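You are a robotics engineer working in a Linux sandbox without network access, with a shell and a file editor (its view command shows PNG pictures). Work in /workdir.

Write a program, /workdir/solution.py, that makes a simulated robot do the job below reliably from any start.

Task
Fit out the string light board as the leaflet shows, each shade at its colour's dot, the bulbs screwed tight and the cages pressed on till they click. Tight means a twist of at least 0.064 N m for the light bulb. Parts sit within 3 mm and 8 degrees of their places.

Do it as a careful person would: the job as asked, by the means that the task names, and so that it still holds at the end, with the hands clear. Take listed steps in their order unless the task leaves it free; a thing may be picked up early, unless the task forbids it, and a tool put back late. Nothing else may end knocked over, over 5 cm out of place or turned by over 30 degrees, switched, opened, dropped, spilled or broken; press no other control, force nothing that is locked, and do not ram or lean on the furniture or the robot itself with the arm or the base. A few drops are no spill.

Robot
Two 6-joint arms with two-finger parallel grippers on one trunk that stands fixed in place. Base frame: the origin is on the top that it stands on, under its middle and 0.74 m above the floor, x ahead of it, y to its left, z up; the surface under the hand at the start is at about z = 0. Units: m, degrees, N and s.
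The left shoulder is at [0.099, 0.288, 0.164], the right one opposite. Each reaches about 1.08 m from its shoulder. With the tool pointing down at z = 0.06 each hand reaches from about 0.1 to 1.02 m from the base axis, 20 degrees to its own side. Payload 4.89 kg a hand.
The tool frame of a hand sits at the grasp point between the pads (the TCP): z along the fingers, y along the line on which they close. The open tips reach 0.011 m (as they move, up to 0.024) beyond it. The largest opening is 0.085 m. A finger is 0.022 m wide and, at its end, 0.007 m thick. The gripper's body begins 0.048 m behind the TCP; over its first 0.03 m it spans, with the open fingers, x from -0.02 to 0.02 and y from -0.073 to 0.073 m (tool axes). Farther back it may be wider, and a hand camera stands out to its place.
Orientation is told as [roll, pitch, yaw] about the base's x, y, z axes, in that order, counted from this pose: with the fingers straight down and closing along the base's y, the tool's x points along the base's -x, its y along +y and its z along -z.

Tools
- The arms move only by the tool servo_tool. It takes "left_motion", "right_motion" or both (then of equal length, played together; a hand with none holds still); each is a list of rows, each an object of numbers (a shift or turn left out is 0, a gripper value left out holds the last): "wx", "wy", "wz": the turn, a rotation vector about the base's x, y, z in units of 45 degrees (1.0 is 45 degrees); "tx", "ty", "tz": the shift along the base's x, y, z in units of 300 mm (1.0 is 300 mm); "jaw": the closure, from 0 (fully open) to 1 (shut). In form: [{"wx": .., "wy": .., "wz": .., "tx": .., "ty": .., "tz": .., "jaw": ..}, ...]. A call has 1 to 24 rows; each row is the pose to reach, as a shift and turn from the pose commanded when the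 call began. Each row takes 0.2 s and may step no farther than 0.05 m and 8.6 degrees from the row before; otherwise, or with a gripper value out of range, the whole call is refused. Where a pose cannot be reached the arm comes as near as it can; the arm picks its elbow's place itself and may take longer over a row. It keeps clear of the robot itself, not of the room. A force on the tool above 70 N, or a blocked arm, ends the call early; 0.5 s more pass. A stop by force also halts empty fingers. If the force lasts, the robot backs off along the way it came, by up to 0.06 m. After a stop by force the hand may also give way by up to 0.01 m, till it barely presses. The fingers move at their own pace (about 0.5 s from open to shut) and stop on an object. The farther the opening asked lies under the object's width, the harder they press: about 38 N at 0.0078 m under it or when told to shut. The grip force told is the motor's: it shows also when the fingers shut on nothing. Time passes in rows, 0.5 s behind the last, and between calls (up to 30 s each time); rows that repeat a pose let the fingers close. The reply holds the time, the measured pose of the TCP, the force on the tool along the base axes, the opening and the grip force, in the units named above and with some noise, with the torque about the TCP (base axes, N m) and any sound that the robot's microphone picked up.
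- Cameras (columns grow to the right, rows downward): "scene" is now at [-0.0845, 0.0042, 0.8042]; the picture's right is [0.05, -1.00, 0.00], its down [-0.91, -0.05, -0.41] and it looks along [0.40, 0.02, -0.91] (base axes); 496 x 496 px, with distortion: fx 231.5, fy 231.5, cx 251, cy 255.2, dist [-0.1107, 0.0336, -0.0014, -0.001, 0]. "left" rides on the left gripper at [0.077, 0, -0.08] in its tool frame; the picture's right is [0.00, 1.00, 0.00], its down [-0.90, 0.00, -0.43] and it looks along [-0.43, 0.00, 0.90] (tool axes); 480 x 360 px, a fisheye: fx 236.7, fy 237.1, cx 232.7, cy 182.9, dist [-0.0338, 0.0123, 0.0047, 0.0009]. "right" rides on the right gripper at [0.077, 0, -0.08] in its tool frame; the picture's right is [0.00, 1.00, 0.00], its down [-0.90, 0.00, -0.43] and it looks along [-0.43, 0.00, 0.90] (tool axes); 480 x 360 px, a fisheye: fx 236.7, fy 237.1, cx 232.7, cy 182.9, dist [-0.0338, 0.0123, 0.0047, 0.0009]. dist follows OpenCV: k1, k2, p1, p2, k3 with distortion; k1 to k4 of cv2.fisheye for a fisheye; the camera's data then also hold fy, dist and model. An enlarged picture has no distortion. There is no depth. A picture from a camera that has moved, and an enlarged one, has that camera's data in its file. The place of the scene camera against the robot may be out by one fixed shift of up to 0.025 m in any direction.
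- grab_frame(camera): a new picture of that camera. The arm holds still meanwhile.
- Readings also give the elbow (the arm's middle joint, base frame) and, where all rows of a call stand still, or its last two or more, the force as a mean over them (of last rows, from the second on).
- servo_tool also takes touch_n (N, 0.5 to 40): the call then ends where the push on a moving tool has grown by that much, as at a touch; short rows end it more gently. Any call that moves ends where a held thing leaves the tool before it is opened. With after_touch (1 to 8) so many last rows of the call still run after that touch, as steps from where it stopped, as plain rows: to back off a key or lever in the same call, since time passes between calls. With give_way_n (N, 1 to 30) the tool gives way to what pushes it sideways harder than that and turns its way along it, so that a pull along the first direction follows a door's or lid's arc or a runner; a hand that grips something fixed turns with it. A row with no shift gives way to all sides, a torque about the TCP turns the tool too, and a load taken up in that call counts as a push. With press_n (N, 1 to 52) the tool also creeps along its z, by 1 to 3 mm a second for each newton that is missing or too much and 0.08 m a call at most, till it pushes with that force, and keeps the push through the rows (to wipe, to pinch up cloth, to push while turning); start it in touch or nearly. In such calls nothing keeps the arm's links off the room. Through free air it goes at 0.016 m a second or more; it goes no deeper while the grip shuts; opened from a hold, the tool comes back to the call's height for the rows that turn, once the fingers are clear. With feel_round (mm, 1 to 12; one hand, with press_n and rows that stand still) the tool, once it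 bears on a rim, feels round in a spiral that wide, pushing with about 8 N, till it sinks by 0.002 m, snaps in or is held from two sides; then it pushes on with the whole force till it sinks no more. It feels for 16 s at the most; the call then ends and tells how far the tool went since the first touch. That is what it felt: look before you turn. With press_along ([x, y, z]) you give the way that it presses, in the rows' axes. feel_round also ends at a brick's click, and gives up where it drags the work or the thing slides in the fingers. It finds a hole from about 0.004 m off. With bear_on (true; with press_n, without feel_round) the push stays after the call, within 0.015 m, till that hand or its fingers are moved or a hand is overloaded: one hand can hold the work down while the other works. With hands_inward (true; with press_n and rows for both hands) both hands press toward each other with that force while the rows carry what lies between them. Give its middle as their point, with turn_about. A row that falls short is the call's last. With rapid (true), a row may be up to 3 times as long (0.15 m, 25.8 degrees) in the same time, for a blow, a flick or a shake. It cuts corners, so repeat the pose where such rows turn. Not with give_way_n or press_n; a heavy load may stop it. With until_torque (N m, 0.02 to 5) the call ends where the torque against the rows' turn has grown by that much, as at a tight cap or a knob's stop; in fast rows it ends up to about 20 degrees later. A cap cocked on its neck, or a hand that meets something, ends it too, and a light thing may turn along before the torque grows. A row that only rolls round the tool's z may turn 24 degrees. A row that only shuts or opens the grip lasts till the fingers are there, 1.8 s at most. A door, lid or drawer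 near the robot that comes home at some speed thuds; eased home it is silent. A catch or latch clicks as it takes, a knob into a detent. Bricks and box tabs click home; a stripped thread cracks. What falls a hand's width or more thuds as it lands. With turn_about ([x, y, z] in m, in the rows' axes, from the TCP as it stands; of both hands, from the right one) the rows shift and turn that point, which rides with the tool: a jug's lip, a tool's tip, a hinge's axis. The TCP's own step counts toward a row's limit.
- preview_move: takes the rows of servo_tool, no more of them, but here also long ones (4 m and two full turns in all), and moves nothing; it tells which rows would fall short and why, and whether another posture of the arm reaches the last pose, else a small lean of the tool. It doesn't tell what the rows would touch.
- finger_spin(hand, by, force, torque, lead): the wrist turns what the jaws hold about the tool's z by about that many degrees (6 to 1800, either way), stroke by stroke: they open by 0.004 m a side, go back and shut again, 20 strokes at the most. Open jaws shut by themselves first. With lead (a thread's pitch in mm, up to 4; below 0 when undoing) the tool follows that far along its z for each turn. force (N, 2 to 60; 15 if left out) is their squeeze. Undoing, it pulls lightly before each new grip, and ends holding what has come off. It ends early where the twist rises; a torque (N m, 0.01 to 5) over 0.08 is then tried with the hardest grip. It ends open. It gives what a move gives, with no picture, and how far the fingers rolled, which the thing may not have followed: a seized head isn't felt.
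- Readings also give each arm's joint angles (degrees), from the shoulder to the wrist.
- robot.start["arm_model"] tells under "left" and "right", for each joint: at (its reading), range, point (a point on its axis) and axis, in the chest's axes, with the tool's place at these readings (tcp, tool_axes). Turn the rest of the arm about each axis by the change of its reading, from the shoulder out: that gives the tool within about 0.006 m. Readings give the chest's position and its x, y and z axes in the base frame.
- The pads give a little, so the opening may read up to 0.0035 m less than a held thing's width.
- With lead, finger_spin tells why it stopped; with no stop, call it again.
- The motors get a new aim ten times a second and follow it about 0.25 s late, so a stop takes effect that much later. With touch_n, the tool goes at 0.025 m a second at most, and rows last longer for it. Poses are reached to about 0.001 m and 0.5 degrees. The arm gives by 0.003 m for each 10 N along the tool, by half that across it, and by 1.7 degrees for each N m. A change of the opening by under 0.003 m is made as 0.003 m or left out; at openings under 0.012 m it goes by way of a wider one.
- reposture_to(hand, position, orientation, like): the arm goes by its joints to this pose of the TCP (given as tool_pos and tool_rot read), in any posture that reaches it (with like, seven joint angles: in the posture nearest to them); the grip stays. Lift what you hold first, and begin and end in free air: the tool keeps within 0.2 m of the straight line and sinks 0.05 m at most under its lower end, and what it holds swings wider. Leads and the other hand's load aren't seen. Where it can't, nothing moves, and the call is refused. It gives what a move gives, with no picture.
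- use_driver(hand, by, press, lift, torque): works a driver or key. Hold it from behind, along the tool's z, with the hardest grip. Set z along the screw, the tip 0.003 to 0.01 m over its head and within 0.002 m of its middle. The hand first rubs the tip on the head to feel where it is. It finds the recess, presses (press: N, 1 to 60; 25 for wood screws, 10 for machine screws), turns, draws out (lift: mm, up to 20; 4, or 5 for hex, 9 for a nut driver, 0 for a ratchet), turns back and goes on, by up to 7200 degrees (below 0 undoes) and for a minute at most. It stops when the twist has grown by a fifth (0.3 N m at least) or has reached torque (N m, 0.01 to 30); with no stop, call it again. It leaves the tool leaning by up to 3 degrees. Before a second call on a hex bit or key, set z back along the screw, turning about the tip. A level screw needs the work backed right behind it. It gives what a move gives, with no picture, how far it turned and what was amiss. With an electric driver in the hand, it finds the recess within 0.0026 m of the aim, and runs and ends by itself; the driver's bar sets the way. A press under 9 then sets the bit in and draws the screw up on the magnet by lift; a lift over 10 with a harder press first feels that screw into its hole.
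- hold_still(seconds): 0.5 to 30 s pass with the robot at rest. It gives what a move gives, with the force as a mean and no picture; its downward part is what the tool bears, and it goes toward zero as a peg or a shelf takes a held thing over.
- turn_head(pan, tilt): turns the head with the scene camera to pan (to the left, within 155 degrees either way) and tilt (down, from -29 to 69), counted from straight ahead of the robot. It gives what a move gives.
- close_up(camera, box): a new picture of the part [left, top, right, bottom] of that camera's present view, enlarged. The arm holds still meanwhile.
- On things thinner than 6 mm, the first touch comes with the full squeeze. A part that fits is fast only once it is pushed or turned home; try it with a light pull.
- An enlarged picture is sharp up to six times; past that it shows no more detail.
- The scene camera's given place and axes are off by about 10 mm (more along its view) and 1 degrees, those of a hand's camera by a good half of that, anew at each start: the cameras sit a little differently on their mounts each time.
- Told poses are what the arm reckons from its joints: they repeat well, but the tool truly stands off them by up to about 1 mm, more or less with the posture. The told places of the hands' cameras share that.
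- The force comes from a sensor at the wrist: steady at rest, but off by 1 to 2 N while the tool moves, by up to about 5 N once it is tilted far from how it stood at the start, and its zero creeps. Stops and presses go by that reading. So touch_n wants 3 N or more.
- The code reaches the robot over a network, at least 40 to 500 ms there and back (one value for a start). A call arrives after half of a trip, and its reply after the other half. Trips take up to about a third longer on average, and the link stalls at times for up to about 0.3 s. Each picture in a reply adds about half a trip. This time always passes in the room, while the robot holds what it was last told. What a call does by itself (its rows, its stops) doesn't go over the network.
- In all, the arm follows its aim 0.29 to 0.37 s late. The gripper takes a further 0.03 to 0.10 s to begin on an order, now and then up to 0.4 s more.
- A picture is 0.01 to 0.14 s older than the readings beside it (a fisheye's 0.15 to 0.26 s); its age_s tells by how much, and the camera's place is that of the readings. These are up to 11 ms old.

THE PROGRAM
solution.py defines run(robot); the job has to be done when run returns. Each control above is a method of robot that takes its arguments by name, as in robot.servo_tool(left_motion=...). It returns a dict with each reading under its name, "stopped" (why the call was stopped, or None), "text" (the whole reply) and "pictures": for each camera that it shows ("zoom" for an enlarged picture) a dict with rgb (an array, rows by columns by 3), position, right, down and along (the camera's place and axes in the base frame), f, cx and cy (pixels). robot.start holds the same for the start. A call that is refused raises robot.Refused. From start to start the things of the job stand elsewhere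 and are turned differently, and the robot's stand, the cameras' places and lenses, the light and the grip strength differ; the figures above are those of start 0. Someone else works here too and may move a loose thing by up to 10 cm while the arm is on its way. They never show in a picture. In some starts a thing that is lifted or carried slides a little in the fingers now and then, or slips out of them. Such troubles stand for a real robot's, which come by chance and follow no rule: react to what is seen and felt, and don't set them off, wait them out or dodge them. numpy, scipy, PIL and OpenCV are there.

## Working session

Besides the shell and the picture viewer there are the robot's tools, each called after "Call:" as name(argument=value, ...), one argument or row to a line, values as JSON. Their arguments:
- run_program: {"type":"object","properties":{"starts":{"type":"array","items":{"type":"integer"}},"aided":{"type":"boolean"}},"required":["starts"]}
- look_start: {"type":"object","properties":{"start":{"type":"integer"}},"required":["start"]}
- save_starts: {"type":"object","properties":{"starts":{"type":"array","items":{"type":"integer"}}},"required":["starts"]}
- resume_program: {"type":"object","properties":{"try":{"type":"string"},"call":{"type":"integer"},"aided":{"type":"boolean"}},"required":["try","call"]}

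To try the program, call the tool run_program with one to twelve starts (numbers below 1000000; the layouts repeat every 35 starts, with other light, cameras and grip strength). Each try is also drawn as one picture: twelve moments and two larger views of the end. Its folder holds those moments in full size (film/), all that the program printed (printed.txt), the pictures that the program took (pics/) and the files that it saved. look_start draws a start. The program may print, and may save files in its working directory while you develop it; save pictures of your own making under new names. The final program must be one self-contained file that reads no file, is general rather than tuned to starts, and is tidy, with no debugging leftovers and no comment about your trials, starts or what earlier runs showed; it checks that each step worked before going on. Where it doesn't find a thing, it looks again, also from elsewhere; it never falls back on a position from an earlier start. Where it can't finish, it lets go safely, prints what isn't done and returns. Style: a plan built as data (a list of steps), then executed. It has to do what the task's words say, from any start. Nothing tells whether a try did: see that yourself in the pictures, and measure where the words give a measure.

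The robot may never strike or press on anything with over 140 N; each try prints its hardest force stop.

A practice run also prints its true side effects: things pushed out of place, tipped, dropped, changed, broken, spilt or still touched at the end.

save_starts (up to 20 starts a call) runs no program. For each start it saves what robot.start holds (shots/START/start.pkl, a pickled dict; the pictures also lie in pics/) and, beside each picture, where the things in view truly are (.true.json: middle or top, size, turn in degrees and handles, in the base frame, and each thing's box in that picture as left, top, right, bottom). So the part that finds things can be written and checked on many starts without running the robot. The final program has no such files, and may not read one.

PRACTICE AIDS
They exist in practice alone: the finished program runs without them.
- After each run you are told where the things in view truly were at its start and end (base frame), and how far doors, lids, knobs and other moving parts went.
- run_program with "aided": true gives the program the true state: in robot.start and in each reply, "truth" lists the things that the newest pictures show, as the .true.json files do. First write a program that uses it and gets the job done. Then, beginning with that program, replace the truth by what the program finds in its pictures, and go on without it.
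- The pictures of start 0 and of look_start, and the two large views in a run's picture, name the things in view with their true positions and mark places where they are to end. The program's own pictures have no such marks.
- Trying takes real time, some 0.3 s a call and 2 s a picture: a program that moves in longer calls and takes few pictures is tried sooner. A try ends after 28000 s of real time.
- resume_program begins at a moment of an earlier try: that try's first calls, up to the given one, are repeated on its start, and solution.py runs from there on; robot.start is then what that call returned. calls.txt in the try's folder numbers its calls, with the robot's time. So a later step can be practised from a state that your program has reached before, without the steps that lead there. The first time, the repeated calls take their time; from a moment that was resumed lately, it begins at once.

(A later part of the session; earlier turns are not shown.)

```bash
cd /workdir && wc -l src/* && cat src/a_base.py src/e_rig.py
```

```text
  102 src/a_base.py
  146 src/b_arm.py
  256 src/c_view.py
  272 src/d_find.py
  217 src/e_rig.py
  230 src/f_bench.py
  456 src/g_job.py
 1679 total
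"""Fits out the string light board: rings, shades, bulbs and cages, in the leaflet's order.

Everything is found with the two hand cameras, which are first calibrated on the board's dots.
Each part is looked at before it is taken, once more in the fingers over its socket, and again
when it has been let go. A part that lies on its side is passed to the other hand, which takes it
from its top. Poses are 4 x 4 matrices in the base frame; lengths are in metres.
"""
from collections import namedtuple
from dataclasses import dataclass

import cv2
import numpy as np
from scipy.optimize import least_squares
from scipy.spatial.transform import Rotation

COLOURS = ("red", "yellow", "green", "blue", "pink")
UP = np.array([0.0, 0.0, 1.0])


class Setback(Exception):
    """A move or a step did not work out; the step may be tried again."""


# ---------------------------------------------------------------- poses

def unit(v):
    v = np.asarray(v, float)
    return v / np.maximum(np.linalg.norm(v, axis=-1, keepdims=True), 1e-12)


def dot(a, b):
    return np.sum(a * b, axis=-1)


def heading(degrees):
    return np.array([np.cos(np.radians(degrees)), np.sin(np.radians(degrees)), 0.0])


def angle_between(a, b):
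    return np.degrees(np.arccos(np.clip(dot(unit(a), unit(b)), -1, 1)))


def shift(x=0.0, y=0.0, z=0.0):
    pose = np.eye(4)
    pose[:3, 3] = x, y, z
    return pose


def turn(x=0.0, y=0.0, z=0.0):
    """The rotation whose rotation vector is given in degrees."""
    pose = np.eye(4)
    pose[:3, :3] = cv2.Rodrigues(np.radians([x, y, z]))[0]
    return pose


def frame(origin, z, x=None):
    """The pose with this origin and z axis whose x axis is nearest to x."""
    z = unit(z)
    if x is None:
        x = np.eye(3)[0 if abs(z[0]) < 0.9 else 1]
    x = unit(x - dot(x, z) * z)
    pose = np.eye(4)
    pose[:3] = np.column_stack([x, np.cross(z, x), z, origin])
    return pose


def inverse(pose):
    back = np.eye(4)
    back[:3, :3] = pose[:3, :3].T
    back[:3, 3] = -pose[:3, 3] @ pose[:3, :3]
    return back


def carry(pose, points):
    """Points of a pose's own frame in the frame around it; pose may be a stack of poses."""
    return points @ np.swapaxes(pose[..., :3, :3], -1, -2) + (pose[:3, 3] if pose.ndim == 2 else pose[:, None, :3, 3])


def turn_between(a, b):
    """The rotation vector, in degrees and base axes, that leads from pose a to pose b."""
    return np.degrees(Rotation.from_matrix(b[..., :3, :3] @ np.swapaxes(a[..., :3, :3], -1, -2)).as_rotvec())


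def blend(a, b, share):
    pose = turn(*turn_between(a, b) * share) @ a
    pose[:3, 3] = a[:3, 3] + share * (b[:3, 3] - a[:3, 3])
    return pose


def near(a, b, metres, degrees):
    return np.linalg.norm(a[:3, 3] - b[:3, 3]) < metres and np.linalg.norm(turn_between(a, b)) < degrees


def raised(pose, height):
    return shift(z=max(0.0, height - pose[2, 3])) @ pose


def hand_pose(position, yaw=0.0, tilt=0.0):
    """Fingers down; at yaw 0 the camera is on the robot's side, and a tilt lifts it over the fingers."""
    return shift(*position) @ turn(z=yaw) @ turn(y=180 + tilt)


# ---------------------------------------------------------------- moving the hands

ROOM_MARGIN = 0.014    # kept from things on the way
BODY_MARGIN = 0.012    # kept from the robot itself
FULL_OPENING = 0.085


class Hand:
    """A hand's readings, what it was last told, and what it holds."""

    def __init__(self, name, side, start):
        self.name, self.arm = name, Arm(side)
        self.read(start)
        self.aim = self.pose
        self.opening = min(self.width, FULL_OPENING)
        self.camera = Camera(start["pictures"][name], self.pose)
        self.load = None     # the shape of the part in the fingers
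        self.grasp = None    # that part's pose in the tool frame

    def read(self, reply):
        self.pose = shift(*reply[self.name + "_tool_pos"])
        self.pose[:3, :3] = Rotation.from_euler("xyz", reply[self.name + "_tool_rot"], degrees=True).as_matrix()
        self.pose = self.pose @ turn(y=180)
        self.width = reply[self.name + "_grip_width"]
        self.squeeze = reply[self.name + "_gripper_force"]
        self.twist = reply[self.name + "_wrist_torque"][2]

    def holds(self):
        return self.squeeze > 0.8 and self.width > 0.01

    def balls(self):
        """The gripper and its load as balls in the tool frame."""
        load = [] if self.load is None else [moved_balls(self.grasp, self.load.balls)]
        return np.concatenate([gripper_balls(self.opening)] + load)

    def body(self, pose=None):
        """The arm and the gripper as two sets of balls in the base frame."""
        pose = self.aim if pose is None else pose
        return self.arm.posture(pose[None])[2][0], moved_balls(pose, gripper_balls(self.opening))


def thin_out(poses, step, degrees=8.0):
    """As few of the poses as keep each row's shift and turn within the limits."""
    kept, last = [], poses[0]
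    for before, pose in zip(poses, poses[1:]):
        if not near(last, pose, step, degrees):
            kept.append(before)
            last = before
    return kept + [poses[-1]]


def ways_between(arm, start, goal):
    """Ways to try, the lowest first; each leg comes with how fast the room must widen from the way's ends."""
    yield [(arm.leg(start, goal), 0.3)]
    for height in (0.10, 0.125, 0.15, 0.18, 0.22, 0.27, 0.33, 0.40):
        a, b = raised(start, height), raised(goal, height)
        rise, sink = (arm.leg(start, a), 0), (arm.leg(b, goal), 0)
        for swing in (False, True):
            yield [rise, (arm.leg(a, b, swing), 0.3), sink]
        for x in (0.34, 0.24):
            via = hand_pose((x, (a[1, 3] + b[1, 3]) / 2, (a[2, 3] + b[2, 3]) / 2))
            yield [rise, (arm.leg(a, via), 0.3), (arm.leg(via, b), 0.3), sink]


class Rig:
    """The robot: plans clear ways for the hands and sends the rows."""

    def __init__(self, robot):
        self.robot = robot
        self.hands = (Hand("left", 1, robot.start), Hand("right", -1, robot.start))
        self.heard = ""

    def other(self, hand):
        return self.hands[hand is self.hands[0]]

    def call(self, tool, **arguments):
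        try:
            reply = getattr(self.robot, tool)(**arguments)
        except self.robot.Refused as refusal:
            raise Setback(f"{tool} was refused: {refusal}") from refusal
        if "left_tool_pos" in reply:
            for hand in self.hands:
                hand.read(reply)
        self.heard += " " + str(reply.get("heard") or "")
        return reply

    def clearance(self, hand, poses, solids, balls=None, other_pose=None):
        """For each pose the gaps to the solids and to the robot itself; the latter is -1 where it is out of reach.

        The robot shuns its own arms from some way off, and the gaps are lessened by that much.
        """
        _, able, arm = hand.arm.posture(poses)
        tool = moved_balls(poses, hand.balls() if balls is None else balls)
        moving = np.concatenate([arm[:, 6:], tool], axis=1)
        other_arm, other_tool = self.other(hand).body(other_pose)
        body = np.minimum.reduce([
            gap_to(moving, HEAD_POST),
            gap_between(np.concatenate([arm[:, 3:], tool], axis=1), other_arm) - 0.03,
            gap_between(arm[:, 3:], other_tool) - 0.03,
            gap_between(tool, other_tool) + 0.006,
            gap_between(np.concatenate([arm[:, -4:], tool], axis=1), arm[:, :Arm.NEAR_BASE]) - 0.022,
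            gap_between(moved_balls(poses, PALM_BALLS[-2:]), arm[:, Arm.NEAR_BASE:-6])])
        return gap_to(moving, solids), np.where(able, body, -1.0)

    def route(self, hand, goal, solids, balls=None, other_pose=None):
        """The legs of the lowest clear way from the hand's aim to the goal, or None."""
        start = hand.aim
        ends = np.array(self.clearance(hand, np.stack([start, goal]), solids, balls, other_pose)) - 0.001
        if ends[0, 1] < -0.004 or ends[1, 1] < -0.5:
            return None

        def clear(poses, margins, ramp):
            """Close to its ends, a way need have no more room than they have."""
            for some in (poses[k::3] for k in range(min(3, len(poses)))):
                least = [ends[:, k:k + 1] + ramp * np.linalg.norm(some[:, :3, 3] - end[:3, 3], axis=1)
                         for k, end in enumerate((start, goal))]
                if (self.clearance(hand, some, solids, balls, other_pose) < np.minimum(np.minimum(*least), margins)).any():
                    return False
            return True

        for margins in np.array([[[ROOM_MARGIN], [BODY_MARGIN]], [[0.005], [0.0]]]):
            for legs in ways_between(hand.arm, start, goal):
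                if all(clear(poses, margins, ramp) for poses, ramp in legs):
                    return [poses for poses, _ in legs if not np.allclose(poses[0], poses[-1], atol=1e-4)]
        return None

    def follow(self, hand, poses, opening=None, **options):
        """Takes the hand through the poses, one row each; tells whether a touch or a twist ended the move.

        opening: one for all rows, or one for each.
        """
        poses = list(poses)
        openings = list(np.broadcast_to(opening, len(poses)))
        while poses:
            start, aim, rows = hand.aim, hand.aim, []
            while poses and len(rows) < 24 and near(start, aim, np.inf, 150):
                aim, opening = poses.pop(0), openings.pop(0)
                values = np.r_[turn_between(start, aim) / 45, (aim[:3, 3] - start[:3, 3]) / 0.3]
                rows.append(dict(zip(("wx", "wy", "wz", "tx", "ty", "tz"), map(float, values))))
                if opening is not None:
                    rows[-1]["jaw"] = float(np.clip(1 - opening / FULL_OPENING, 0, 1))
            stopped = self.call("servo_tool", **{hand.name + "_motion": rows}, **options)["stopped"]
            hand.opening = hand.opening if opening is None else float(opening)
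            if not stopped and near(hand.pose, aim, 0.012, 6):
                hand.aim = aim
                continue
            hand.aim = hand.pose
            if stopped and "asked" in stopped:
                return True
            raise Setback(stopped or f"the {hand.name} arm fell short")
        return False

    def feel_round(self, hand):
        """Presses lightly downward and feels round for a way in."""
        self.call("servo_tool", **{hand.name + "_motion": [{}] * 3}, press_n=6, press_along=[0, 0, -1], feel_round=4)
        hand.aim = hand.pose

    def slide(self, hand, goal, step=0.015, degrees=8, rest=0, **options):
        """A straight move, with so many rows of rest at its end."""
        count = int(max(np.linalg.norm(goal[:3, 3] - hand.aim[:3, 3]) / step,
                        np.linalg.norm(turn_between(hand.aim, goal)) / degrees)) + 1
        poses = [blend(hand.aim, goal, (k + 1) / count) for k in range(count)]
        touched = self.follow(hand, poses + [goal] * rest, **options)
        if rest:
            hand.aim = hand.pose
        return touched

    def home_in(self, hand, goal):
        """Works off the play of the joints, till the hand's readings are at the goal."""
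        for _ in range(3):
            self.slide(hand, goal, rest=1)
            if near(hand.pose, goal, 0.0006, 1):
                return

    def travel(self, hand, goal, solids, opening=None):
        """Brings the hand to the goal by a clear way and lets it come to rest."""
        if near(hand.aim, goal, 0.002, 1) and opening in (None, hand.opening):
            return
        balls = None if opening is None else gripper_balls(max(opening, hand.opening))
        legs = self.route(hand, goal, solids, balls)
        if legs is None:
            raise Setback(f"no clear way for the {hand.name} hand")
        step = 0.048 if hand.load is None else 0.035
        self.follow(hand, [pose for leg in legs for pose in thin_out(leg, step) + [leg[-1]]] + [goal], opening)
        hand.aim = hand.pose

    def roll(self, hand, degrees, pace=23, lead=0.0, **options):
        """Turns the hand clockwise about its own axis, going ahead by the lead with each full turn."""
        angles = np.linspace(0, degrees, int(abs(degrees) / pace) + 2)[1:]
        return self.follow(hand, [hand.aim @ turn(z=a) @ shift(z=lead * a / 360) for a in angles], **options)

    def grip(self, hand, opening):
        self.follow(hand, [hand.aim] * 3, opening)

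    def mean_twist(self, hand):
        """The torque about the upright at the wrist, as the mean of a few readings."""
        readings = [hand.twist]
        for _ in range(3):
            self.call("hold_still", seconds=0.5)
            readings.append(hand.twist)
        return np.mean(readings)

    def blockers(self, hand):
        """The robot's own parts that may stand in the way of this hand's camera."""
        fingers = np.concatenate([finger_balls(hand.width), PALM_BALLS[:3]])
        return np.concatenate([hand.body(hand.pose)[0][:-6], moved_balls(hand.pose, fingers), *self.other(hand).body()])

    def picture(self, hand, points=None):
        """The hand camera's whole view, or a close-up of the part of it that shows the points."""
        if points is None:
            picture = self.call("grab_frame", camera=hand.name)["pictures"][hand.name]
        else:
            box = hand.camera.box_around(hand.pose, points)
            picture = self.call("close_up", camera=hand.name, box=box)["pictures"]["zoom"]
        return View(picture, hand.camera, hand.pose, self.blockers(hand))
```

```bash
cd /workdir && cat src/g_job.py
```

```text
# ---------------------------------------------------------------- the work

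# Where the left hand looks from; the right one does the same, mirrored.
SURVEY = [hand_pose(*view) for view in (
    ((0.32, 0.60, 0.32), 0, 25), ((0.42, 0.42, 0.34), 0, 15), ((0.52, 0.26, 0.36), 0, 15),
    ((0.42, 0.12, 0.34), 0, 15), ((0.28, 0.12, 0.28), 0, 25), ((0.33, 0.33, 0.28), 0, 30))]
FURTHER_SURVEY = [hand_pose(*view) for view in (
    ((0.48, 0.50, 0.32), 0, 0), ((0.38, 0.22, 0.24), -60, 20), ((0.36, 0.0, 0.24), -60, 20),
    ((0.20, 0.0, 0.24), -90, 20), ((0.20, -0.2, 0.28), -90, 0), ((0.24, 0.68, 0.28), 90, 20))]
CALIBRATION = [hand_pose((0, 0, 0.25)), shift(0, 0, 0.14) @ turn(x=25) @ hand_pose((0, 0, 0)),
               hand_pose((-0.04, 0, 0.14), 0, -25)] + [hand_pose((-0.07, 0.04, 0.15), yaw) for yaw in (60, 0, -60, -120, -170)]

# Heights of the finger tips, and their openings, as they level a ring and then follow it down the neck.
RING_STROKE = [(0.072 - 0.00085 * k, 0.012 + 0.003 * (k // 2)) for k in range(12)] + [
    (height, 0.027) for height in np.arange(0.061, 0.053, -0.0014)]

THREAD_LEAD = 0.003
FIRST_TURN = 150      # degrees by which a bulb is started in its thread
STROKE = 320          # degrees that the wrist turns with one grip
BINDING_TURN = 110    # degrees before its end from where a bulb is turned gently
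TIGHT_TWIST = 0.10    # N m, well over the 0.064 asked for
ATTEMPTS = 8

Step = namedtuple("Step", "action shape socket")


class Job:
    """The steps of the work. Each raises Setback if it didn't work, and can then be run again."""

    def __init__(self, robot):
        self.rig, self.bench = Rig(robot), Bench()
        self.hand = self.rig.hands[0]    # the hand at work
        self.calibrated = set()
        self.begun = set()               # the steps for which a part has been brought to the board

    def move(self, hand, goal, opening=None):
        self.rig.travel(hand, goal, self.bench.solids(), opening)

    def make_way(self, hand, goal=None):
        """Has the other hand parked, and so that this one can get to the goal."""
        other, solids = self.rig.other(hand), self.bench.solids()
        for park in sorted(map(other.arm.sided, PARKS), key=lambda park: not near(park, other.aim, 0.01, 5)):
            if self.rig.route(other, park, solids) is not None and (
                    goal is None or self.rig.route(hand, goal, solids, other_pose=park) is not None):
                return self.move(other, park)
        raise Setback(f"the {other.name} arm can't make way")

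    # ------------------------------------------------ looking

    def look_from(self, hand, poses):
        """Whole views from those of the poses that the hand can get to."""
        self.make_way(hand)
        self.hand, views = hand, []
        for pose in poses:
            if self.rig.route(hand, pose, self.bench.solids(), gripper_balls(FULL_OPENING)) is not None:
                self.move(hand, pose, FULL_OPENING)
                views.append(self.rig.picture(hand))
        return views

    def look_round(self, poses):
        hands = (self.hand, self.rig.other(self.hand))
        return [view for hand in hands for view in self.look_from(hand, map(hand.arm.sided, poses))]

    def survey(self):
        """Finds everything on the table afresh; looks from other places too if something is missing."""
        bench = self.bench
        views = self.look_round(SURVEY)
        try:
            bench.find_fixtures(views)
        except Setback:
            bench.find_fixtures(self.look_round(FURTHER_SURVEY))
        for hand in (self.hand, self.rig.other(self.hand)):
            if hand not in self.calibrated:
                self.calibrate(hand)
        bench.find_loose(views, anyhow=False)
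        if bench.not_there[1:] or any(map(bench.missing, STOCK)):
            bench.find_loose(views + self.look_round(FURTHER_SURVEY), anyhow=True)

    def calibrate(self, hand):
        board = self.bench.board
        views = self.look_from(hand, [board @ hand.arm.sided(pose) for pose in CALIBRATION])
        agreed = 0
        if len(views) > 5:
            board, _ = calibrate(views, [match([view], BOARD_BLOTS[1:], [board], 0.016, (0.06, 0.18), 0.0015)[0][1]
                                         for view in views])
            board, agreed = calibrate(views, [board] * len(views))
        if agreed < 0.55:
            hand.camera.correction = np.eye(4)
            raise Setback(f"the {hand.name} camera's views of the dots don't agree")
        self.bench.board = board
        self.calibrated.add(hand)

    def sight_part(self, hand, part):
        """A close look at a loose part and its neighbours."""
        reach = (part.shape.size + 0.02) * np.concatenate([np.eye(3), -np.eye(3)])
        view = self.rig.picture(hand, part.pose[:3, 3] + reach)
        pose = locate(view, part.shape, part.pose)
        if pose is None:
            self.bench.not_there.append(part)
            self.bench.stale = True
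            raise Setback(f"the {part.shape.kind} is not where it was seen")
        part.pose = pose
        for other in self.bench.loose:
            if other is not part and near(other.pose, pose, 0.1, np.inf):
                seen, support = fit([view], other.shape.outline, other.pose, (0.005, 0.005, 0.001, 1, 1, 8))
                other.pose = seen if support > 1.3 * other.shape.plain else other.pose

    def sight_socket(self, hand, socket, points):
        """A close-up of the points and the dots round a socket, from which the board's pose is renewed."""
        bench, middle = self.bench, np.clip(socket, 1, 3)
        dots = carry(bench.board, box_corners((DOT_X - 0.012,), SOCKET_Y[[middle - 1, middle + 1]] + (0.012, -0.012), (DOT_Z,)))
        view = self.rig.picture(hand, np.concatenate([dots, points]))
        board, support = fit_board([view], bench.board)
        if support < 0.45:
            self.move(hand, bench.board @ hand_pose((0, 0, 0.26)))
            whole = self.rig.picture(hand)
            bench.find_board([whole])
            bench.board = fit_board([whole], bench.board)[0]
            raise Setback("the board is not where it was seen")
        bench.board = board
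        return view

    def sight_load(self, hand, view):
        """Renews where the held part is in the fingers: it may have slid down, or else swung between them."""
        shape = HELD_RING if hand.load is RING else hand.load
        taken, axes, middle = hand.pose @ hand.grasp, hand.pose[:3, :3], shift(*hand.grasp[:3, 3])
        support = 0
        if fit_to_place(hand):
            guesses = [shift(z=-slid) @ taken for slid in np.arange(0, 0.45 * shape.half_length + 0.002, 0.003)]
            pose, support = best_fit([view], shape, guesses, (0.0002, 0.0003, 0.002, 0.3, 0.3, 0.3), taken[:3, :3])
        if support < shape.plain and not shape.flat:
            guesses = [hand.pose @ shift(z=slid) @ middle @ turn(y=swung) @ inverse(middle) @ hand.grasp
                       for swung in (0, 12, -12, 24, -24) for slid in (0, 0.005)]
            pose, support = best_fit([view], shape, guesses, (0.002, 0.0005, 0.002, 1, 8, 1), axes)
        if support < shape.plain:
            self.put_down(hand)
            raise Setback("the part is not in the fingers as it was taken")
        hand.grasp = inverse(hand.pose) @ pose

    def inspect(self, step, height):
        """A close-up of the place over the step's socket where its part is to be."""
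        hand, bench, shape = self.hand, self.bench, step.shape
        above = bench.seat(step.socket, SEAT_HEIGHT[shape.kind] + shape.half_length) @ hand_pose((0, 0, 0.05))
        self.make_way(hand, above)
        self.move(hand, above)
        return self.sight_socket(hand, step.socket, carry(bench.seat(step.socket, height), shape.balls[:, :3] * 1.5))

    def sits(self, step, height):
        """Looks whether the step's part is on its socket at this height; gives its pose too, if it is there at all."""
        shape, view = step.shape, self.inspect(step, height)
        seat = self.bench.seat(step.socket, height)
        guesses = [seat @ shift(z=high) @ turn(*tilt) for high in (0, 0.008, 0.016)
                   for tilt in ((0, 0), (0, 30), (0, -30), (25, 0), (-25, 0))]
        pose, support = best_fit([view], shape, guesses, (0.0015, 0.0015, 0.006, 8, 8, 8))
        if support > 0.8 * shape.plain:
            return near(frame(pose[:3, 3], pose[:3, 2], seat[:3, 0]), seat, 0.0035, 9), pose
        around = carry(seat, circle(0.8 * shape.radius, 0.008))[None]
        return False, pose if shape.flat and likeness(shape.colour, view.colours(around)).mean() > 0.25 else None

    def take_stock(self, step):
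        """Notes whether the step's part is fitted, lies loose on its socket or isn't there; rights a cocked ring."""
        bench, height = self.bench, SEAT_HEIGHT[step.shape.kind]
        seated, pose = self.sits(step, height)
        if step.shape is RING and not seated and pose is not None:
            self.seat_ring(step)
            seated, pose = self.sits(step, height)
        bench.loose = [part for part in bench.loose if bench.socket_under(part) != step.socket]
        if seated:
            bench.fitted[step.shape, step.socket] = height
        elif pose is not None:
            bench.loose.append(Part(step.shape, pose))
        else:
            bench.stale |= bench.missing(step.shape) > 0
        return seated

    # ------------------------------------------------ handling

    def close_on(self, hand, shape, hold, tool):
        """Goes in to a grasp and closes the fingers; lets go again if they don't find the part's width."""
        rig, opening = self.rig, hand.opening
        rig.slide(hand, tool @ shift(z=-min(HOVER, np.linalg.norm(hand.aim[:3, 3] - tool[:3, 3]))))
        if rig.slide(hand, tool, 0.045, touch_n=6):
            if not near(hand.pose, tool, 0.004, 5):
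                tips = carry(hand.pose, box_corners((0,), (opening / 2 + 0.004, -opening / 2 - 0.004), (tip_reach(opening),)))
                self.bench.clutter += [Solid(shift(*tip), (0, 0, 0.001), 0.002) for tip in tips]
                raise Setback("the fingers met something on the way in")
            rig.slide(hand, hand.aim @ shift(z=tip_reach(opening) - tip_reach(hold.closed) - 0.0015))
        rig.grip(hand, hold.closed)
        found = hand.squeeze < 12 if shape is RING else -0.005 < hand.width - hold.width < 0.003
        if not (hand.holds() and found):
            rig.grip(hand, opening)
            raise Setback(f"the fingers didn't find the {shape.kind}")

    def fetch(self, step):
        """Takes a loose part for the step and lifts it: the one that lies on its socket, if any does."""
        rig, bench, shape = self.rig, self.bench, step.shape
        if bench.stale or not bench.loose_parts(shape):
            self.survey()
        parts = bench.loose_parts(shape)
        if not parts:
            raise Setback(f"no {shape.kind} is to be seen")
        pick = choose_pick(rig, bench, [part for part in parts if bench.socket_under(part) == step.socket] or parts, rig.hands)
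        hand = self.hand = pick.hand
        for _ in range(4):
            self.move(rig.other(hand), pick.park)
            self.move(hand, pick.tool @ shift(z=-HOVER), pick.opening)
            self.sight_part(hand, pick.part)
            pick = choose_pick(rig, bench, [pick.part], [hand])
            if near(hand.aim, pick.tool @ shift(z=-HOVER), 0.012, 16) and near(rig.other(hand).aim, pick.park, 0.01, 5):
                break
        else:
            raise Setback(f"the {shape.kind} seems to lie differently at each look")
        if pick.gap < -0.007:
            raise Setback(f"no room for the fingers round the {shape.kind}")
        rig.follow(hand, [hand.aim], pick.opening)
        self.close_on(hand, shape, pick.hold, pick.tool)
        hand.load, hand.grasp = shape, centred(inverse(hand.pose) @ pick.part.pose)
        rig.slide(hand, hand.aim @ shift(z=-0.045), 0.015)
        bench.loose.remove(pick.part)
        if shape is RING and pick.part.pose[2, 3] > RING.half_length + 0.001:
            self.put_down(hand)
            raise Setback("the ring has to be taken from where it lies flat")

    def hand_over(self):
        """Passes the part to the other hand, which takes it from the top."""
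        rig, giver, taker = self.rig, self.hand, self.rig.other(self.hand)
        shape, hold = giver.load, HOLDS[giver.load.kind][0]
        self.make_way(giver)
        offer, take = choose_offer(rig, self.bench, giver, hold.width + 0.018)
        self.move(giver, offer)
        rig.travel(taker, take @ shift(z=-HOVER), self.bench.solids() + [shape.solid(offer @ giver.grasp)], hold.width + 0.018)
        self.sight_load(giver, rig.picture(taker, carry(giver.pose @ giver.grasp, shape.balls[:, :3] * 2)))
        part = giver.pose @ giver.grasp
        self.close_on(taker, shape, hold, frame(part[:3, 3], part[:3, 2], -take[:3, 0]) @ inverse(hold.grasp))
        taker.load, taker.grasp, self.hand = shape, centred(inverse(taker.pose) @ part), taker
        self.let_go(giver, 0.06)

    def let_go(self, hand, back=0.03):
        hand.load = None
        self.rig.grip(hand, min(hand.width + 0.014, FULL_OPENING))
        self.rig.slide(hand, hand.aim @ shift(z=-back), 0.02)

    def put_down(self, hand):
        """Stands what the hand may hold on the freest spot before the board, as upright as the hand can."""
        rig, bench = self.rig, self.bench
        if not hand.holds():
            bench.stale = True
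            return self.let_go(hand)
        spots = grid((0.21, 0), (0.06, 0.16), 0.02, 0.02).reshape(-1, 3)
        spot = spots[distances(spots, bench.things() + HEAD_POST).argmax()]
        axis = hand.grasp[:3, 2] * -np.sign(hand.grasp[2, 2])
        tilt = np.degrees(np.arctan2(axis[0], -axis[2]))
        tool = hand_pose((*spot[:2], 0), 0, tilt if -36 < tilt < 46 else 0)
        balls = moved_balls(tool, hand.balls())
        tool[2, 3] = 0.001 - (balls[:, 2] - balls[:, 3]).min()
        self.make_way(hand, raised(tool, tool[2, 3] + 0.04))
        self.move(hand, raised(tool, tool[2, 3] + 0.04))
        rig.slide(hand, tool, 0.045, touch_n=4)
        bench.loose.append(Part(hand.load, hand.pose @ hand.grasp))
        self.let_go(hand)

    def over_socket(self, step, height):
        """The pose of the hand that holds its part upright over the socket at this height."""
        grasp = self.hand.grasp
        return self.bench.seat(step.socket, height) @ inverse(frame(grasp[:3, 3], grasp[:3, 2], (-1, 0, 0)))

    # ------------------------------------------------ the steps

    def put_on(self, step):
        """Puts a part on its socket; a bulb is also started in its thread."""
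        rig, shape = self.rig, step.shape
        if self.hand.load is None:
            if step in self.begun and self.take_stock(step):
                return
            self.fetch(step)
        self.begun.add(step)
        self.line_up(step)
        hand, rig.heard = self.hand, ""
        if shape is not RING:    # squashed by the fingers, a ring fits over the neck only as they open
            self.lower(hand, step)
        hand.load = None
        if shape is BULB:
            self.start_thread(hand, step)
        self.let_go(hand, 0.014 if shape is RING else 0.03)
        if shape is RING:
            self.seat_ring(step)
        if not self.take_stock(step):
            raise Setback(f"the {shape.kind} doesn't sit on its socket")

    def line_up(self, step):
        """Brings the held part upright over its socket, just clear of it, by what the camera shows of both."""
        shape = step.shape
        entry = ENTRY_HEIGHT[shape.kind] + shape.half_length
        for _ in range(4):
            if not fit_to_place(self.hand):
                self.hand_over()
            hand, above = self.hand, self.over_socket(step, entry + 0.008)
            self.make_way(hand, above)
            self.move(hand, above)
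            points = carry(hand.pose @ hand.grasp, shape.balls[:, :3] * 1.6)
            self.sight_load(hand, self.sight_socket(hand, step.socket, points))
            if fit_to_place(hand) and near(hand.pose, self.over_socket(step, entry + 0.008), 0.005, 4):
                return self.rig.home_in(hand, self.over_socket(step, entry + 0.001))
        raise Setback(f"the {shape.kind} doesn't stay put in the fingers")

    def lower(self, hand, step):
        """Lowers the part till it bears on its seat, feeling round for the way in if it catches."""
        def too_high():
            return (hand.pose @ hand.grasp)[2, 3] > height + 0.003

        height = SEAT_HEIGHT[step.shape.kind]
        if not self.rig.slide(hand, self.over_socket(step, height - 0.007), 0.045, touch_n=4):
            raise Setback(f"the {step.shape.kind} met no seat")
        if too_high():
            self.rig.feel_round(hand)
        if too_high():
            raise Setback(f"the {step.shape.kind} caught on the way down")

    def seat_ring(self, step):
        """Strokes a ring that may hang cocked on the neck outward and down, from one side after another."""
        rig, hand = self.rig, self.hand
        for yaw in (0, 90, 45, -45):
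            def tips_at(height):
                return self.bench.seat(step.socket, height + tip_reach(0.02)) @ hand_pose((0, 0, 0), yaw * hand.arm.side)

            rig.slide(hand, tips_at(0.076), opening=max(hand.opening, 0.04))
            rig.grip(hand, RING_STROKE[0][1])
            heights, openings = zip(*RING_STROKE)
            stuck = rig.follow(hand, map(tips_at, heights), openings, touch_n=10)
            stuck = stuck and hand.pose[2, 3] > tips_at(0.0555)[2, 3]
            rig.slide(hand, tips_at(0.076), opening=0.05)
            if not stuck:
                return

    def start_thread(self, hand, step):
        """Turns the bulb a first bit about the socket's own axis."""
        axis = self.bench.seat(step.socket, 0)
        angles = np.arange(7.5, min(hand.arm.clockwise_room(hand.aim), FIRST_TURN), 7.5)
        screws = [axis @ turn(z=-angle) @ shift(z=-THREAD_LEAD * angle / 360) @ inverse(axis) for angle in angles]
        self.rig.follow(hand, [screw @ hand.aim for screw in screws], until_torque=0.08)

    def tighten(self, step):
        """Screws a started bulb in, stroke by stroke, till the twist shows it tight."""
        rig, hand, bench, hold, key = self.rig, self.hand, self.bench, HOLDS["bulb"][0], (BULB, step.socket)
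        bench.fitted[key] = min(bench.fitted[key], SEAT_HEIGHT["bulb"] - THREAD_LEAD * FIRST_TURN / 360)

        def wound_back():
            tool = bench.seat(step.socket, max(bench.fitted[key], TIGHT_HEIGHT)) @ inverse(hold.grasp)
            return tool @ turn(z=hand.arm.clockwise_room(tool) - STROKE)

        self.inspect(step, bench.fitted[key])
        self.move(hand, wound_back() @ shift(z=-0.05), hold.width + 0.012)
        slack = rig.mean_twist(hand)
        for _ in range(6):
            self.close_on(hand, BULB, hold, wound_back())
            if self.stroke(hand, key, slack):
                break
            rig.grip(hand, hold.width + 0.012)
            rig.roll(hand, hand.arm.clockwise_room(hand.aim) - STROKE)
        else:
            raise Setback("the bulb turns without getting tight")
        self.let_go(hand)
        if not self.sits(step, TIGHT_HEIGHT)[0]:
            raise Setback("the bulb is tight, but not down in its socket")
        bench.fitted[key] = TIGHT_HEIGHT

    def stroke(self, hand, key, slack):
        """Turns the held bulb till it is tight or the wrist is at its end, gently where it may bind."""
        rig, fitted, binds = self.rig, self.bench.fitted, False
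        while (room := hand.arm.clockwise_room(hand.aim)) > 6:
            free = (fitted[key] - TIGHT_HEIGHT) / THREAD_LEAD * 360 - BINDING_TURN
            if binds:
                rig.roll(hand, 4)
                if hand.twist - slack > TIGHT_TWIST - 0.01 and rig.mean_twist(hand) - slack > TIGHT_TWIST:
                    return True
                binds = hand.twist - slack > 0.025
            else:
                degrees, pace = (min(free, room), 23) if free > 20 else (room, 6)
                binds = rig.roll(hand, degrees, pace, THREAD_LEAD, until_torque=0.06)
            fitted[key] -= THREAD_LEAD * (room - hand.arm.clockwise_room(hand.aim)) / 360
        return False

    def press(self, step):
        """Presses a cage home with the tips of the shut fingers."""
        rig, hand = self.rig, self.hand
        top = self.bench.seat(step.socket, SEAT_HEIGHT["cage"] + CAGE.half_length) @ hand_pose((0, 0, tip_reach(0)))
        for force in (20, 30):
            self.move(hand, top @ shift(z=-0.018), 0.002)
            rig.slide(hand, top @ shift(z=-0.003))
            rig.slide(hand, top @ shift(z=0.016), 0.002, touch_n=force)
            rig.slide(hand, top @ shift(z=-0.018), rest=1)
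            if "snap" in rig.heard or "click" in rig.heard:
                return
        raise Setback("the cage didn't click")

    # ------------------------------------------------ running a plan

    def rise(self):
        for hand in self.rig.hands:
            self.rig.slide(hand, raised(hand.aim, 0.36), 0.045)

    def recover(self, afresh):
        """After a setback: frees the hands that hold nothing and draws them back; afresh also puts a load down."""
        for hand in (self.rig.other(self.hand), self.hand):
            if hand.load is not None and not hand.holds():
                self.bench.stale |= self.bench.missing(hand.load) > 0
                hand.load = None
            if hand.load is None and hand.holds():
                self.rig.grip(hand, min(hand.width + 0.014, FULL_OPENING))
            if hand.aim[2, 3] < 0.24:
                self.rig.slide(hand, hand.aim @ shift(z=-0.05), rest=2)
        if afresh and self.hand.load is not None:
            self.put_down(self.hand)

    def attempt(self, action, *arguments):
        """Runs an action, and again after each setback; tells whether it worked in the end."""
        for count in range(ATTEMPTS):
            try:
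                if count:
                    self.recover(afresh=count % 2 == 0)
                action(self, *arguments)
                return True
            except Setback as setback:
                print(f"{action.__name__}: {setback}")
        return False

    def stand_clear(self):
        if self.hand.load is not None:
            self.put_down(self.hand)
        for hand in (self.hand, self.rig.other(self.hand)):
            self.make_way(hand)


PLAN = (
    [Step(Job.put_on, RING, socket) for socket in range(5)]
    + [Step(Job.put_on, SHADES[colour], socket) for socket, colour in enumerate(COLOURS)]
    + [Step(action, BULB, socket) for socket in range(5) for action in (Job.put_on, Job.tighten)]
    + [Step(action, CAGE, socket) for socket in range(5) for action in (Job.put_on, Job.press)]
)


def run(robot):
    job = Job(robot)
    ready = job.attempt(Job.rise) and job.attempt(Job.survey)
    undone = []
    for step in PLAN:
        if not ready or any(step.socket == earlier.socket for earlier in undone):
            undone.append(step)
        elif not job.attempt(step.action, step):
            undone.append(step)
            job.attempt(Job.stand_clear)
    job.attempt(Job.stand_clear)
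    for step in undone:
        print(f"Not done: {step.action.__name__} the {step.shape.kind} at the {COLOURS[step.socket]} dot")
    if not undone:
        print("The board is fitted out.")
```

```bash
cd /workdir && cat src/f_bench.py
```

```text
# ---------------------------------------------------------------- what is where

# The height of a part's middle when it has been put on its socket, and of the top that it is lowered over.
SEAT_HEIGHT = {"ring": 0.049, "shade": 0.0617, "bulb": 0.089, "cage": 0.096}
ENTRY_HEIGHT = {"ring": 0.061, "shade": 0.061, "bulb": 0.0705, "cage": 0.117}
TIGHT_HEIGHT = 0.080
STOCK = {RING: 5, BULB: 5, CAGE: 5, **dict.fromkeys(SHADES.values(), 1)}


@dataclass(eq=False)
class Part:
    shape: Shape
    pose: np.ndarray


class Bench:
    """The things on the table, as they were last seen."""

    def __init__(self):
        self.board = self.tray = self.leaflet = None
        self.loose, self.clutter = [], []
        self.fitted = {}       # (shape, socket): the height of that part's middle
        self.not_there = []    # parts that a close look didn't bear out
        self.stale = True

    def seat(self, socket, height):
        return self.board @ shift(0, SOCKET_Y[socket], height)

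    def fitted_parts(self):
        return [Part(shape, self.seat(socket, height)) for (shape, socket), height in self.fitted.items()]

    def loose_parts(self, shape):
        return [part for part in self.loose if part.shape is shape]

    def socket_under(self, part):
        """The socket that a loose part lies on, or None."""
        x, y, z = carry(inverse(self.board), part.pose[:3, 3])
        return next((k for k in range(5) if np.hypot(x, y - SOCKET_Y[k]) < 0.015 and z > 0.045), None)

    def missing(self, shape):
        return STOCK[shape] - sum(part.shape is shape for part in self.loose + self.fitted_parts())

    def bounds(self):
        return [TABLE, wall_at(NEAREST_WALL if self.leaflet is None else self.leaflet[0, 3] + LEAFLET_TO_WALL)]

    def things(self, but=None):
        """Everything on the table as solids."""
        if self.leaflet is None:
            return []
        parts = [part.shape.solid(part.pose) for part in self.loose + self.fitted_parts() if part is not but]
        return (placed(self.board, [PLANK, SWITCH_BOX] + SOCKETS) + placed(self.tray, [TRAY])
                + placed(self.leaflet, LEAFLET) + parts + self.clutter)

    def solids(self):
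        return self.things() + self.bounds()

    def cover(self):
        """Balls that enclose the sockets and what is fitted on them."""
        return np.concatenate([moved_balls(self.board, SOCKET_COVER)]
                              + [moved_balls(part.pose, part.shape.cover) for part in self.fitted_parts()])

    def find_board(self, views):
        score, board = find_flat(best_views(views, np.array([*TABLE_CENTRE, 0]), 6), BOARD_BLOTS, (0.16, 0.27))
        if score < 0.12:
            raise Setback("the board is not to be seen")
        self.board = board

    def find_fixtures(self, views):
        """Finds the board, then the tray and the leaflet behind it."""
        self.find_board(views)
        behind = best_views(views, self.board[:3, 3] + (0.1, 0, 0), 4)
        self.tray = find_flat(behind, TRAY_BLOTS, (0.11, 0.17), self.board[:2, 3] + (0.13, 0), (0.07, 0.2))[1]
        self.leaflet = find_flat(behind, LEAFLET_BLOTS, (0.08, 0.26), self.board[:2, 3] + (0.22, 0), (0.12, 0.22))[1]

    def find_loose(self, views, anyhow):
        """Finds all parts that are still to be fitted, and whatever else is about."""
        for view in views:
            view.blockers = np.concatenate([view.blockers, self.cover()])
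        ignore = ARM_FEET + HEAD_POST[:1] + placed(self.leaflet, [Solid(shift(0.2), (0.2, 0.212, 0.3), 0)])
        self.loose = [part for part in self.loose if self.socket_under(part) is not None and part not in self.not_there]
        self.clutter = []
        for shape in STOCK:
            if self.missing(shape):
                found = [(score + self.likelihood(shape, pose), pose)
                         for score, pose in find_parts(views, shape, ignore, anyhow)]
                for score, pose in sorted(found, key=lambda item: -item[0]):
                    others = [part.shape.solid(part.pose) for part in self.loose_parts(shape)]
                    apart = gap_to(moved_balls(pose, shape.balls), others) > -0.008 and distances(pose[:3, 3], others) > 0.009
                    if score > 0.25 and self.missing(shape) and apart:
                        self.loose.append(Part(shape, pose))
        self.clutter = find_clutter(views, self.things() + self.bounds()[1:] + ignore + HEAD_POST)
        self.stale = False

    def likelihood(self, shape, pose):
        """What speaks for or against a part being at a pose, apart from its looks."""
        tray = placed(self.tray, [TRAY])
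        doubt = 0.15 * sum(part.shape is shape and near(part.pose, pose, 0.025, np.inf) for part in self.not_there)
        if shape is BULB and pose[2, 2] > 0.95:
            return (0.15 if distances(pose[:3, 3] * (1, 1, 0) + 0.013 * UP, tray) < -0.008 else -0.3) - doubt
        sunk = gap_to(moved_balls(pose, shape.balls), tray + placed(self.board, [PLANK])) < -0.007
        return -0.3 * sunk - 0.08 * (0.1 < abs(pose[2, 2]) < 0.95) - doubt


# ---------------------------------------------------------------- ways to take a part

HOVER = 0.065    # how far back from a grasp the hand stops to look
PARKS = [hand_pose((0.12, 0.85, 0.38), 60), hand_pose((0.46, 0.62, 0.38)), hand_pose((-0.16, 0.84, 0.38), 100)]
OFFER_SPOTS = [(0.20, 0, 0.11), (0.23, 0, 0.14), (0.27, 0, 0.17), (0.30, 0, 0.22)]

# grasp: the part's pose in the tool frame; width: the part's there; closed: the opening to ask for.
Hold = namedtuple("Hold", "grasp width closed cost")
Pick = namedtuple("Pick", "merit gap hand part hold tool opening park")


def holds(width, closed, at, depth, tilts, cost=0.0, corner=0.0):
    """Holds that put the point so far along the part's axis at this depth between the pads.

    A tilt of 0 is from the part's top, one of 90 from its side. With a corner, tilted
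    fingers take the part that far off their middle, where their tips reach lowest.
    """
    return [Hold(shift(-corner * np.sign(tilt), 0, depth) @ turn(y=180 - tilt) @ shift(z=-at), width, closed, cost)
            for tilt in {sign * tilt for tilt in tilts for sign in (1, -1)}]


HOLDS = {
    "ring": (holds(0.036, 0.022, -0.0027, 0.0239, [0]) + holds(0.036, 0.022, -0.0027, 0.0239, [15, 30], 0.3, 0.008)
             + holds(0.036, 0.022, 0, 0.012, [90], 0.6)),
    "shade": (holds(0.058, 0.0527, -0.0052, 0.0197, [0]) + holds(0.058, 0.0527, -0.0065, 0.0197, [15, 30], 0.2, 0.008)
              + holds(0.058, 0.0527, 0, 0.005, [90], 0.6) + holds(0.058, 0.0527, 0.0052, 0.0197, [180], 0.6)),
    "bulb": (holds(0.037, 0.033, 0, 0.024, [0]) + holds(0.029, 0.023, -0.019, 0.0075, [75, 90, 105], 0.3)
             + holds(0.029, 0.023, -0.013, 0.015, [180], 0.6)),
    "cage": (holds(0.051, 0.045, 0, 0.022, [0]) + holds(0.051, 0.045, -0.028, 0.004, [75, 90, 105], 0.3)
             + holds(0.051, 0.045, -0.019, 0.004, [90], 0.5) + holds(0.051, 0.045, -0.03, 0.012, [180], 0.6)),
}


def centred(grasp):
    """A grasp as the closed fingers leave it: midway between them, with the part's axis square to their line."""
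    axis = grasp[:3, 2] * (1, 0, 1)
    return frame(grasp[:3, 3] * (1, 0, 1), axis, np.cross((0, 1, 0), axis))


def fit_to_place(hand):
    """Whether the part is held enough from its top to be put on a socket."""
    return angle_between(hand.grasp[:3, 2], -UP) < (36 if hand.load.flat else 15)


def approach(tool, length=HOVER):
    return np.array([tool @ shift(z=-back) for back in np.linspace(0, length, 4)])


def pick_options(bench, hand, part):
    """The ways in which this hand can reach the part, rated by the room that they leave round the gripper."""
    centre = part.pose[:3, 3]
    solids = [solid for solid in bench.things(part) + HEAD_POST + ARM_FEET if distances(centre, [solid]) < 0.2]
    own = frame(centre, part.pose[:3, 2], UP if abs(part.pose[2, 2]) < 0.9 else hand.aim[:3, 0])
    spins = np.array([own @ turn(z=spin) for spin in range(0, 360, 10)])
    in_the_way = distances(centre * (1, 1, 0), placed(bench.board, [PLANK])) < 0
    for hold in HOLDS[part.shape.kind]:
        tools = spins @ inverse(hold.grasp)
        tools = tools[tools[:, 2, 2] < -0.62]
        if not len(tools):
            continue
        tips = box_corners((-0.011, 0.011), np.array([-1, 1]) * (hold.width / 2 + 0.012), (tip_reach(hold.closed),))
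        too_low = np.maximum(0.0013 - carry(tools, tips)[..., 2].min(axis=1), 0) / -tools[:, 2, 2]
        tools[:, :3, 3] -= too_low[:, None] * tools[:, :3, 2]
        merit = (2 * in_the_way - hold.cost - 60 * too_low - 0.006 * angle_between(tools[:, :3, 2], -UP)
                 - 0.0015 * np.linalg.norm(turn_between(hand.aim, tools), axis=1)
                 - 0.4 * max(0, -hand.arm.side * centre[1]) - 0.15 * np.linalg.norm(hand.aim[:3, 3] - centre))
        able = hand.arm.posture(tools)[1] & (too_low < 0.5 * min(part.shape.half_length, part.shape.radius))
        ways = np.array([approach(tool) for tool in tools]).reshape(-1, 4, 4)
        for play, cost in ((0.018, 0), (0.011, 0.15), (0.006, 0.4)):
            gaps = gap_to(moved_balls(ways, gripper_balls(hold.width + play)), solids).reshape(-1, 4)
            gap = gaps.min(axis=1)
            rated = merit - cost + 180 * np.minimum(gap, 0.005) + 20 * np.minimum(gap, 0.02)
            for k in np.flatnonzero(able & (gaps[:, -1] > 0.003)):
                yield Pick(rated[k], gap[k], hand, part, hold, tools[k], hold.width + play, None)


def choose_pick(rig, bench, parts, hands):
    """The best way to take one of the parts, with a place for the other hand meanwhile."""
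    options = sorted((pick for part in parts for hand in hands for pick in pick_options(bench, hand, part)),
                     key=lambda pick: -pick.merit)
    best = None
    for pick in options:
        if best and best.merit >= pick.merit - 0.02:
            break
        hand, other, balls = pick.hand, rig.other(pick.hand), gripper_balls(pick.opening)
        for park in map(other.arm.sided, PARKS):
            room, body = rig.clearance(hand, approach(pick.tool), bench.bounds(), balls, park)
            merit = pick.merit - 30 * max(BODY_MARGIN - body.min(), 0) - 0.02 * (not near(park, other.aim, 0.01, 5))
            if (room.min() > 0 and body.min() > 0.002 and (best is None or merit > best.merit)
                    and rig.route(hand, pick.tool @ shift(z=-HOVER), bench.solids(), balls, park) is not None):
                best = pick._replace(merit=merit, park=park)
    if best is None:
        raise Setback(f"no way to take a {parts[0].shape.kind}")
    return best


def offer_options(giver):
    """Turns of the giving hand that point its part's top at the other hand, both leaning alike; best first."""
    side, options = giver.arm.side, []
    for lean in (30, 45, 60, 75, 90):
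        for swing in (0, -25, 25):
            wanted = (turn(z=swing) @ turn(x=side * lean))[:3, 2]
            for roll in range(0, 360, 15):
                tool = turn(z=swing) @ turn(x=-side * lean) @ hand_pose((0, 0, 0), roll)
                options.append((angle_between((tool @ giver.grasp)[:3, 2], wanted) + 0.3 * abs(swing), tool))
    return [tool for cost, tool in sorted(options, key=lambda item: item[0]) if cost < 40]


def choose_offer(rig, bench, giver, opening):
    """Where the giver is to hold its part, and where the other hand then takes it from the top."""
    taker, solids, options = rig.other(giver), bench.solids(), offer_options(giver)
    top = inverse(HOLDS[giver.load.kind][0].grasp)
    for spot in OFFER_SPOTS:
        for tool in options:
            offer = shift(*(spot - (tool @ giver.grasp)[:3, 3])) @ tool
            room, body = rig.clearance(giver, approach(offer), solids)
            if room.min() < ROOM_MARGIN or body.min() < BODY_MARGIN:
                continue
            takes = [offer @ giver.grasp @ turn(z=spin) @ top for spin in range(0, 360, 30)]
            ways = np.concatenate([approach(take) for take in takes])
            room, body = rig.clearance(taker, ways, solids, gripper_balls(opening), offer)
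            gaps = np.minimum(room - 0.003, body).reshape(-1, 4).min(axis=1)
            if gaps.max() > 0.011 and rig.route(giver, offer, solids) is not None:
                return offer, takes[gaps.argmax()]
    raise Setback("no way to pass the part to the other hand")
```

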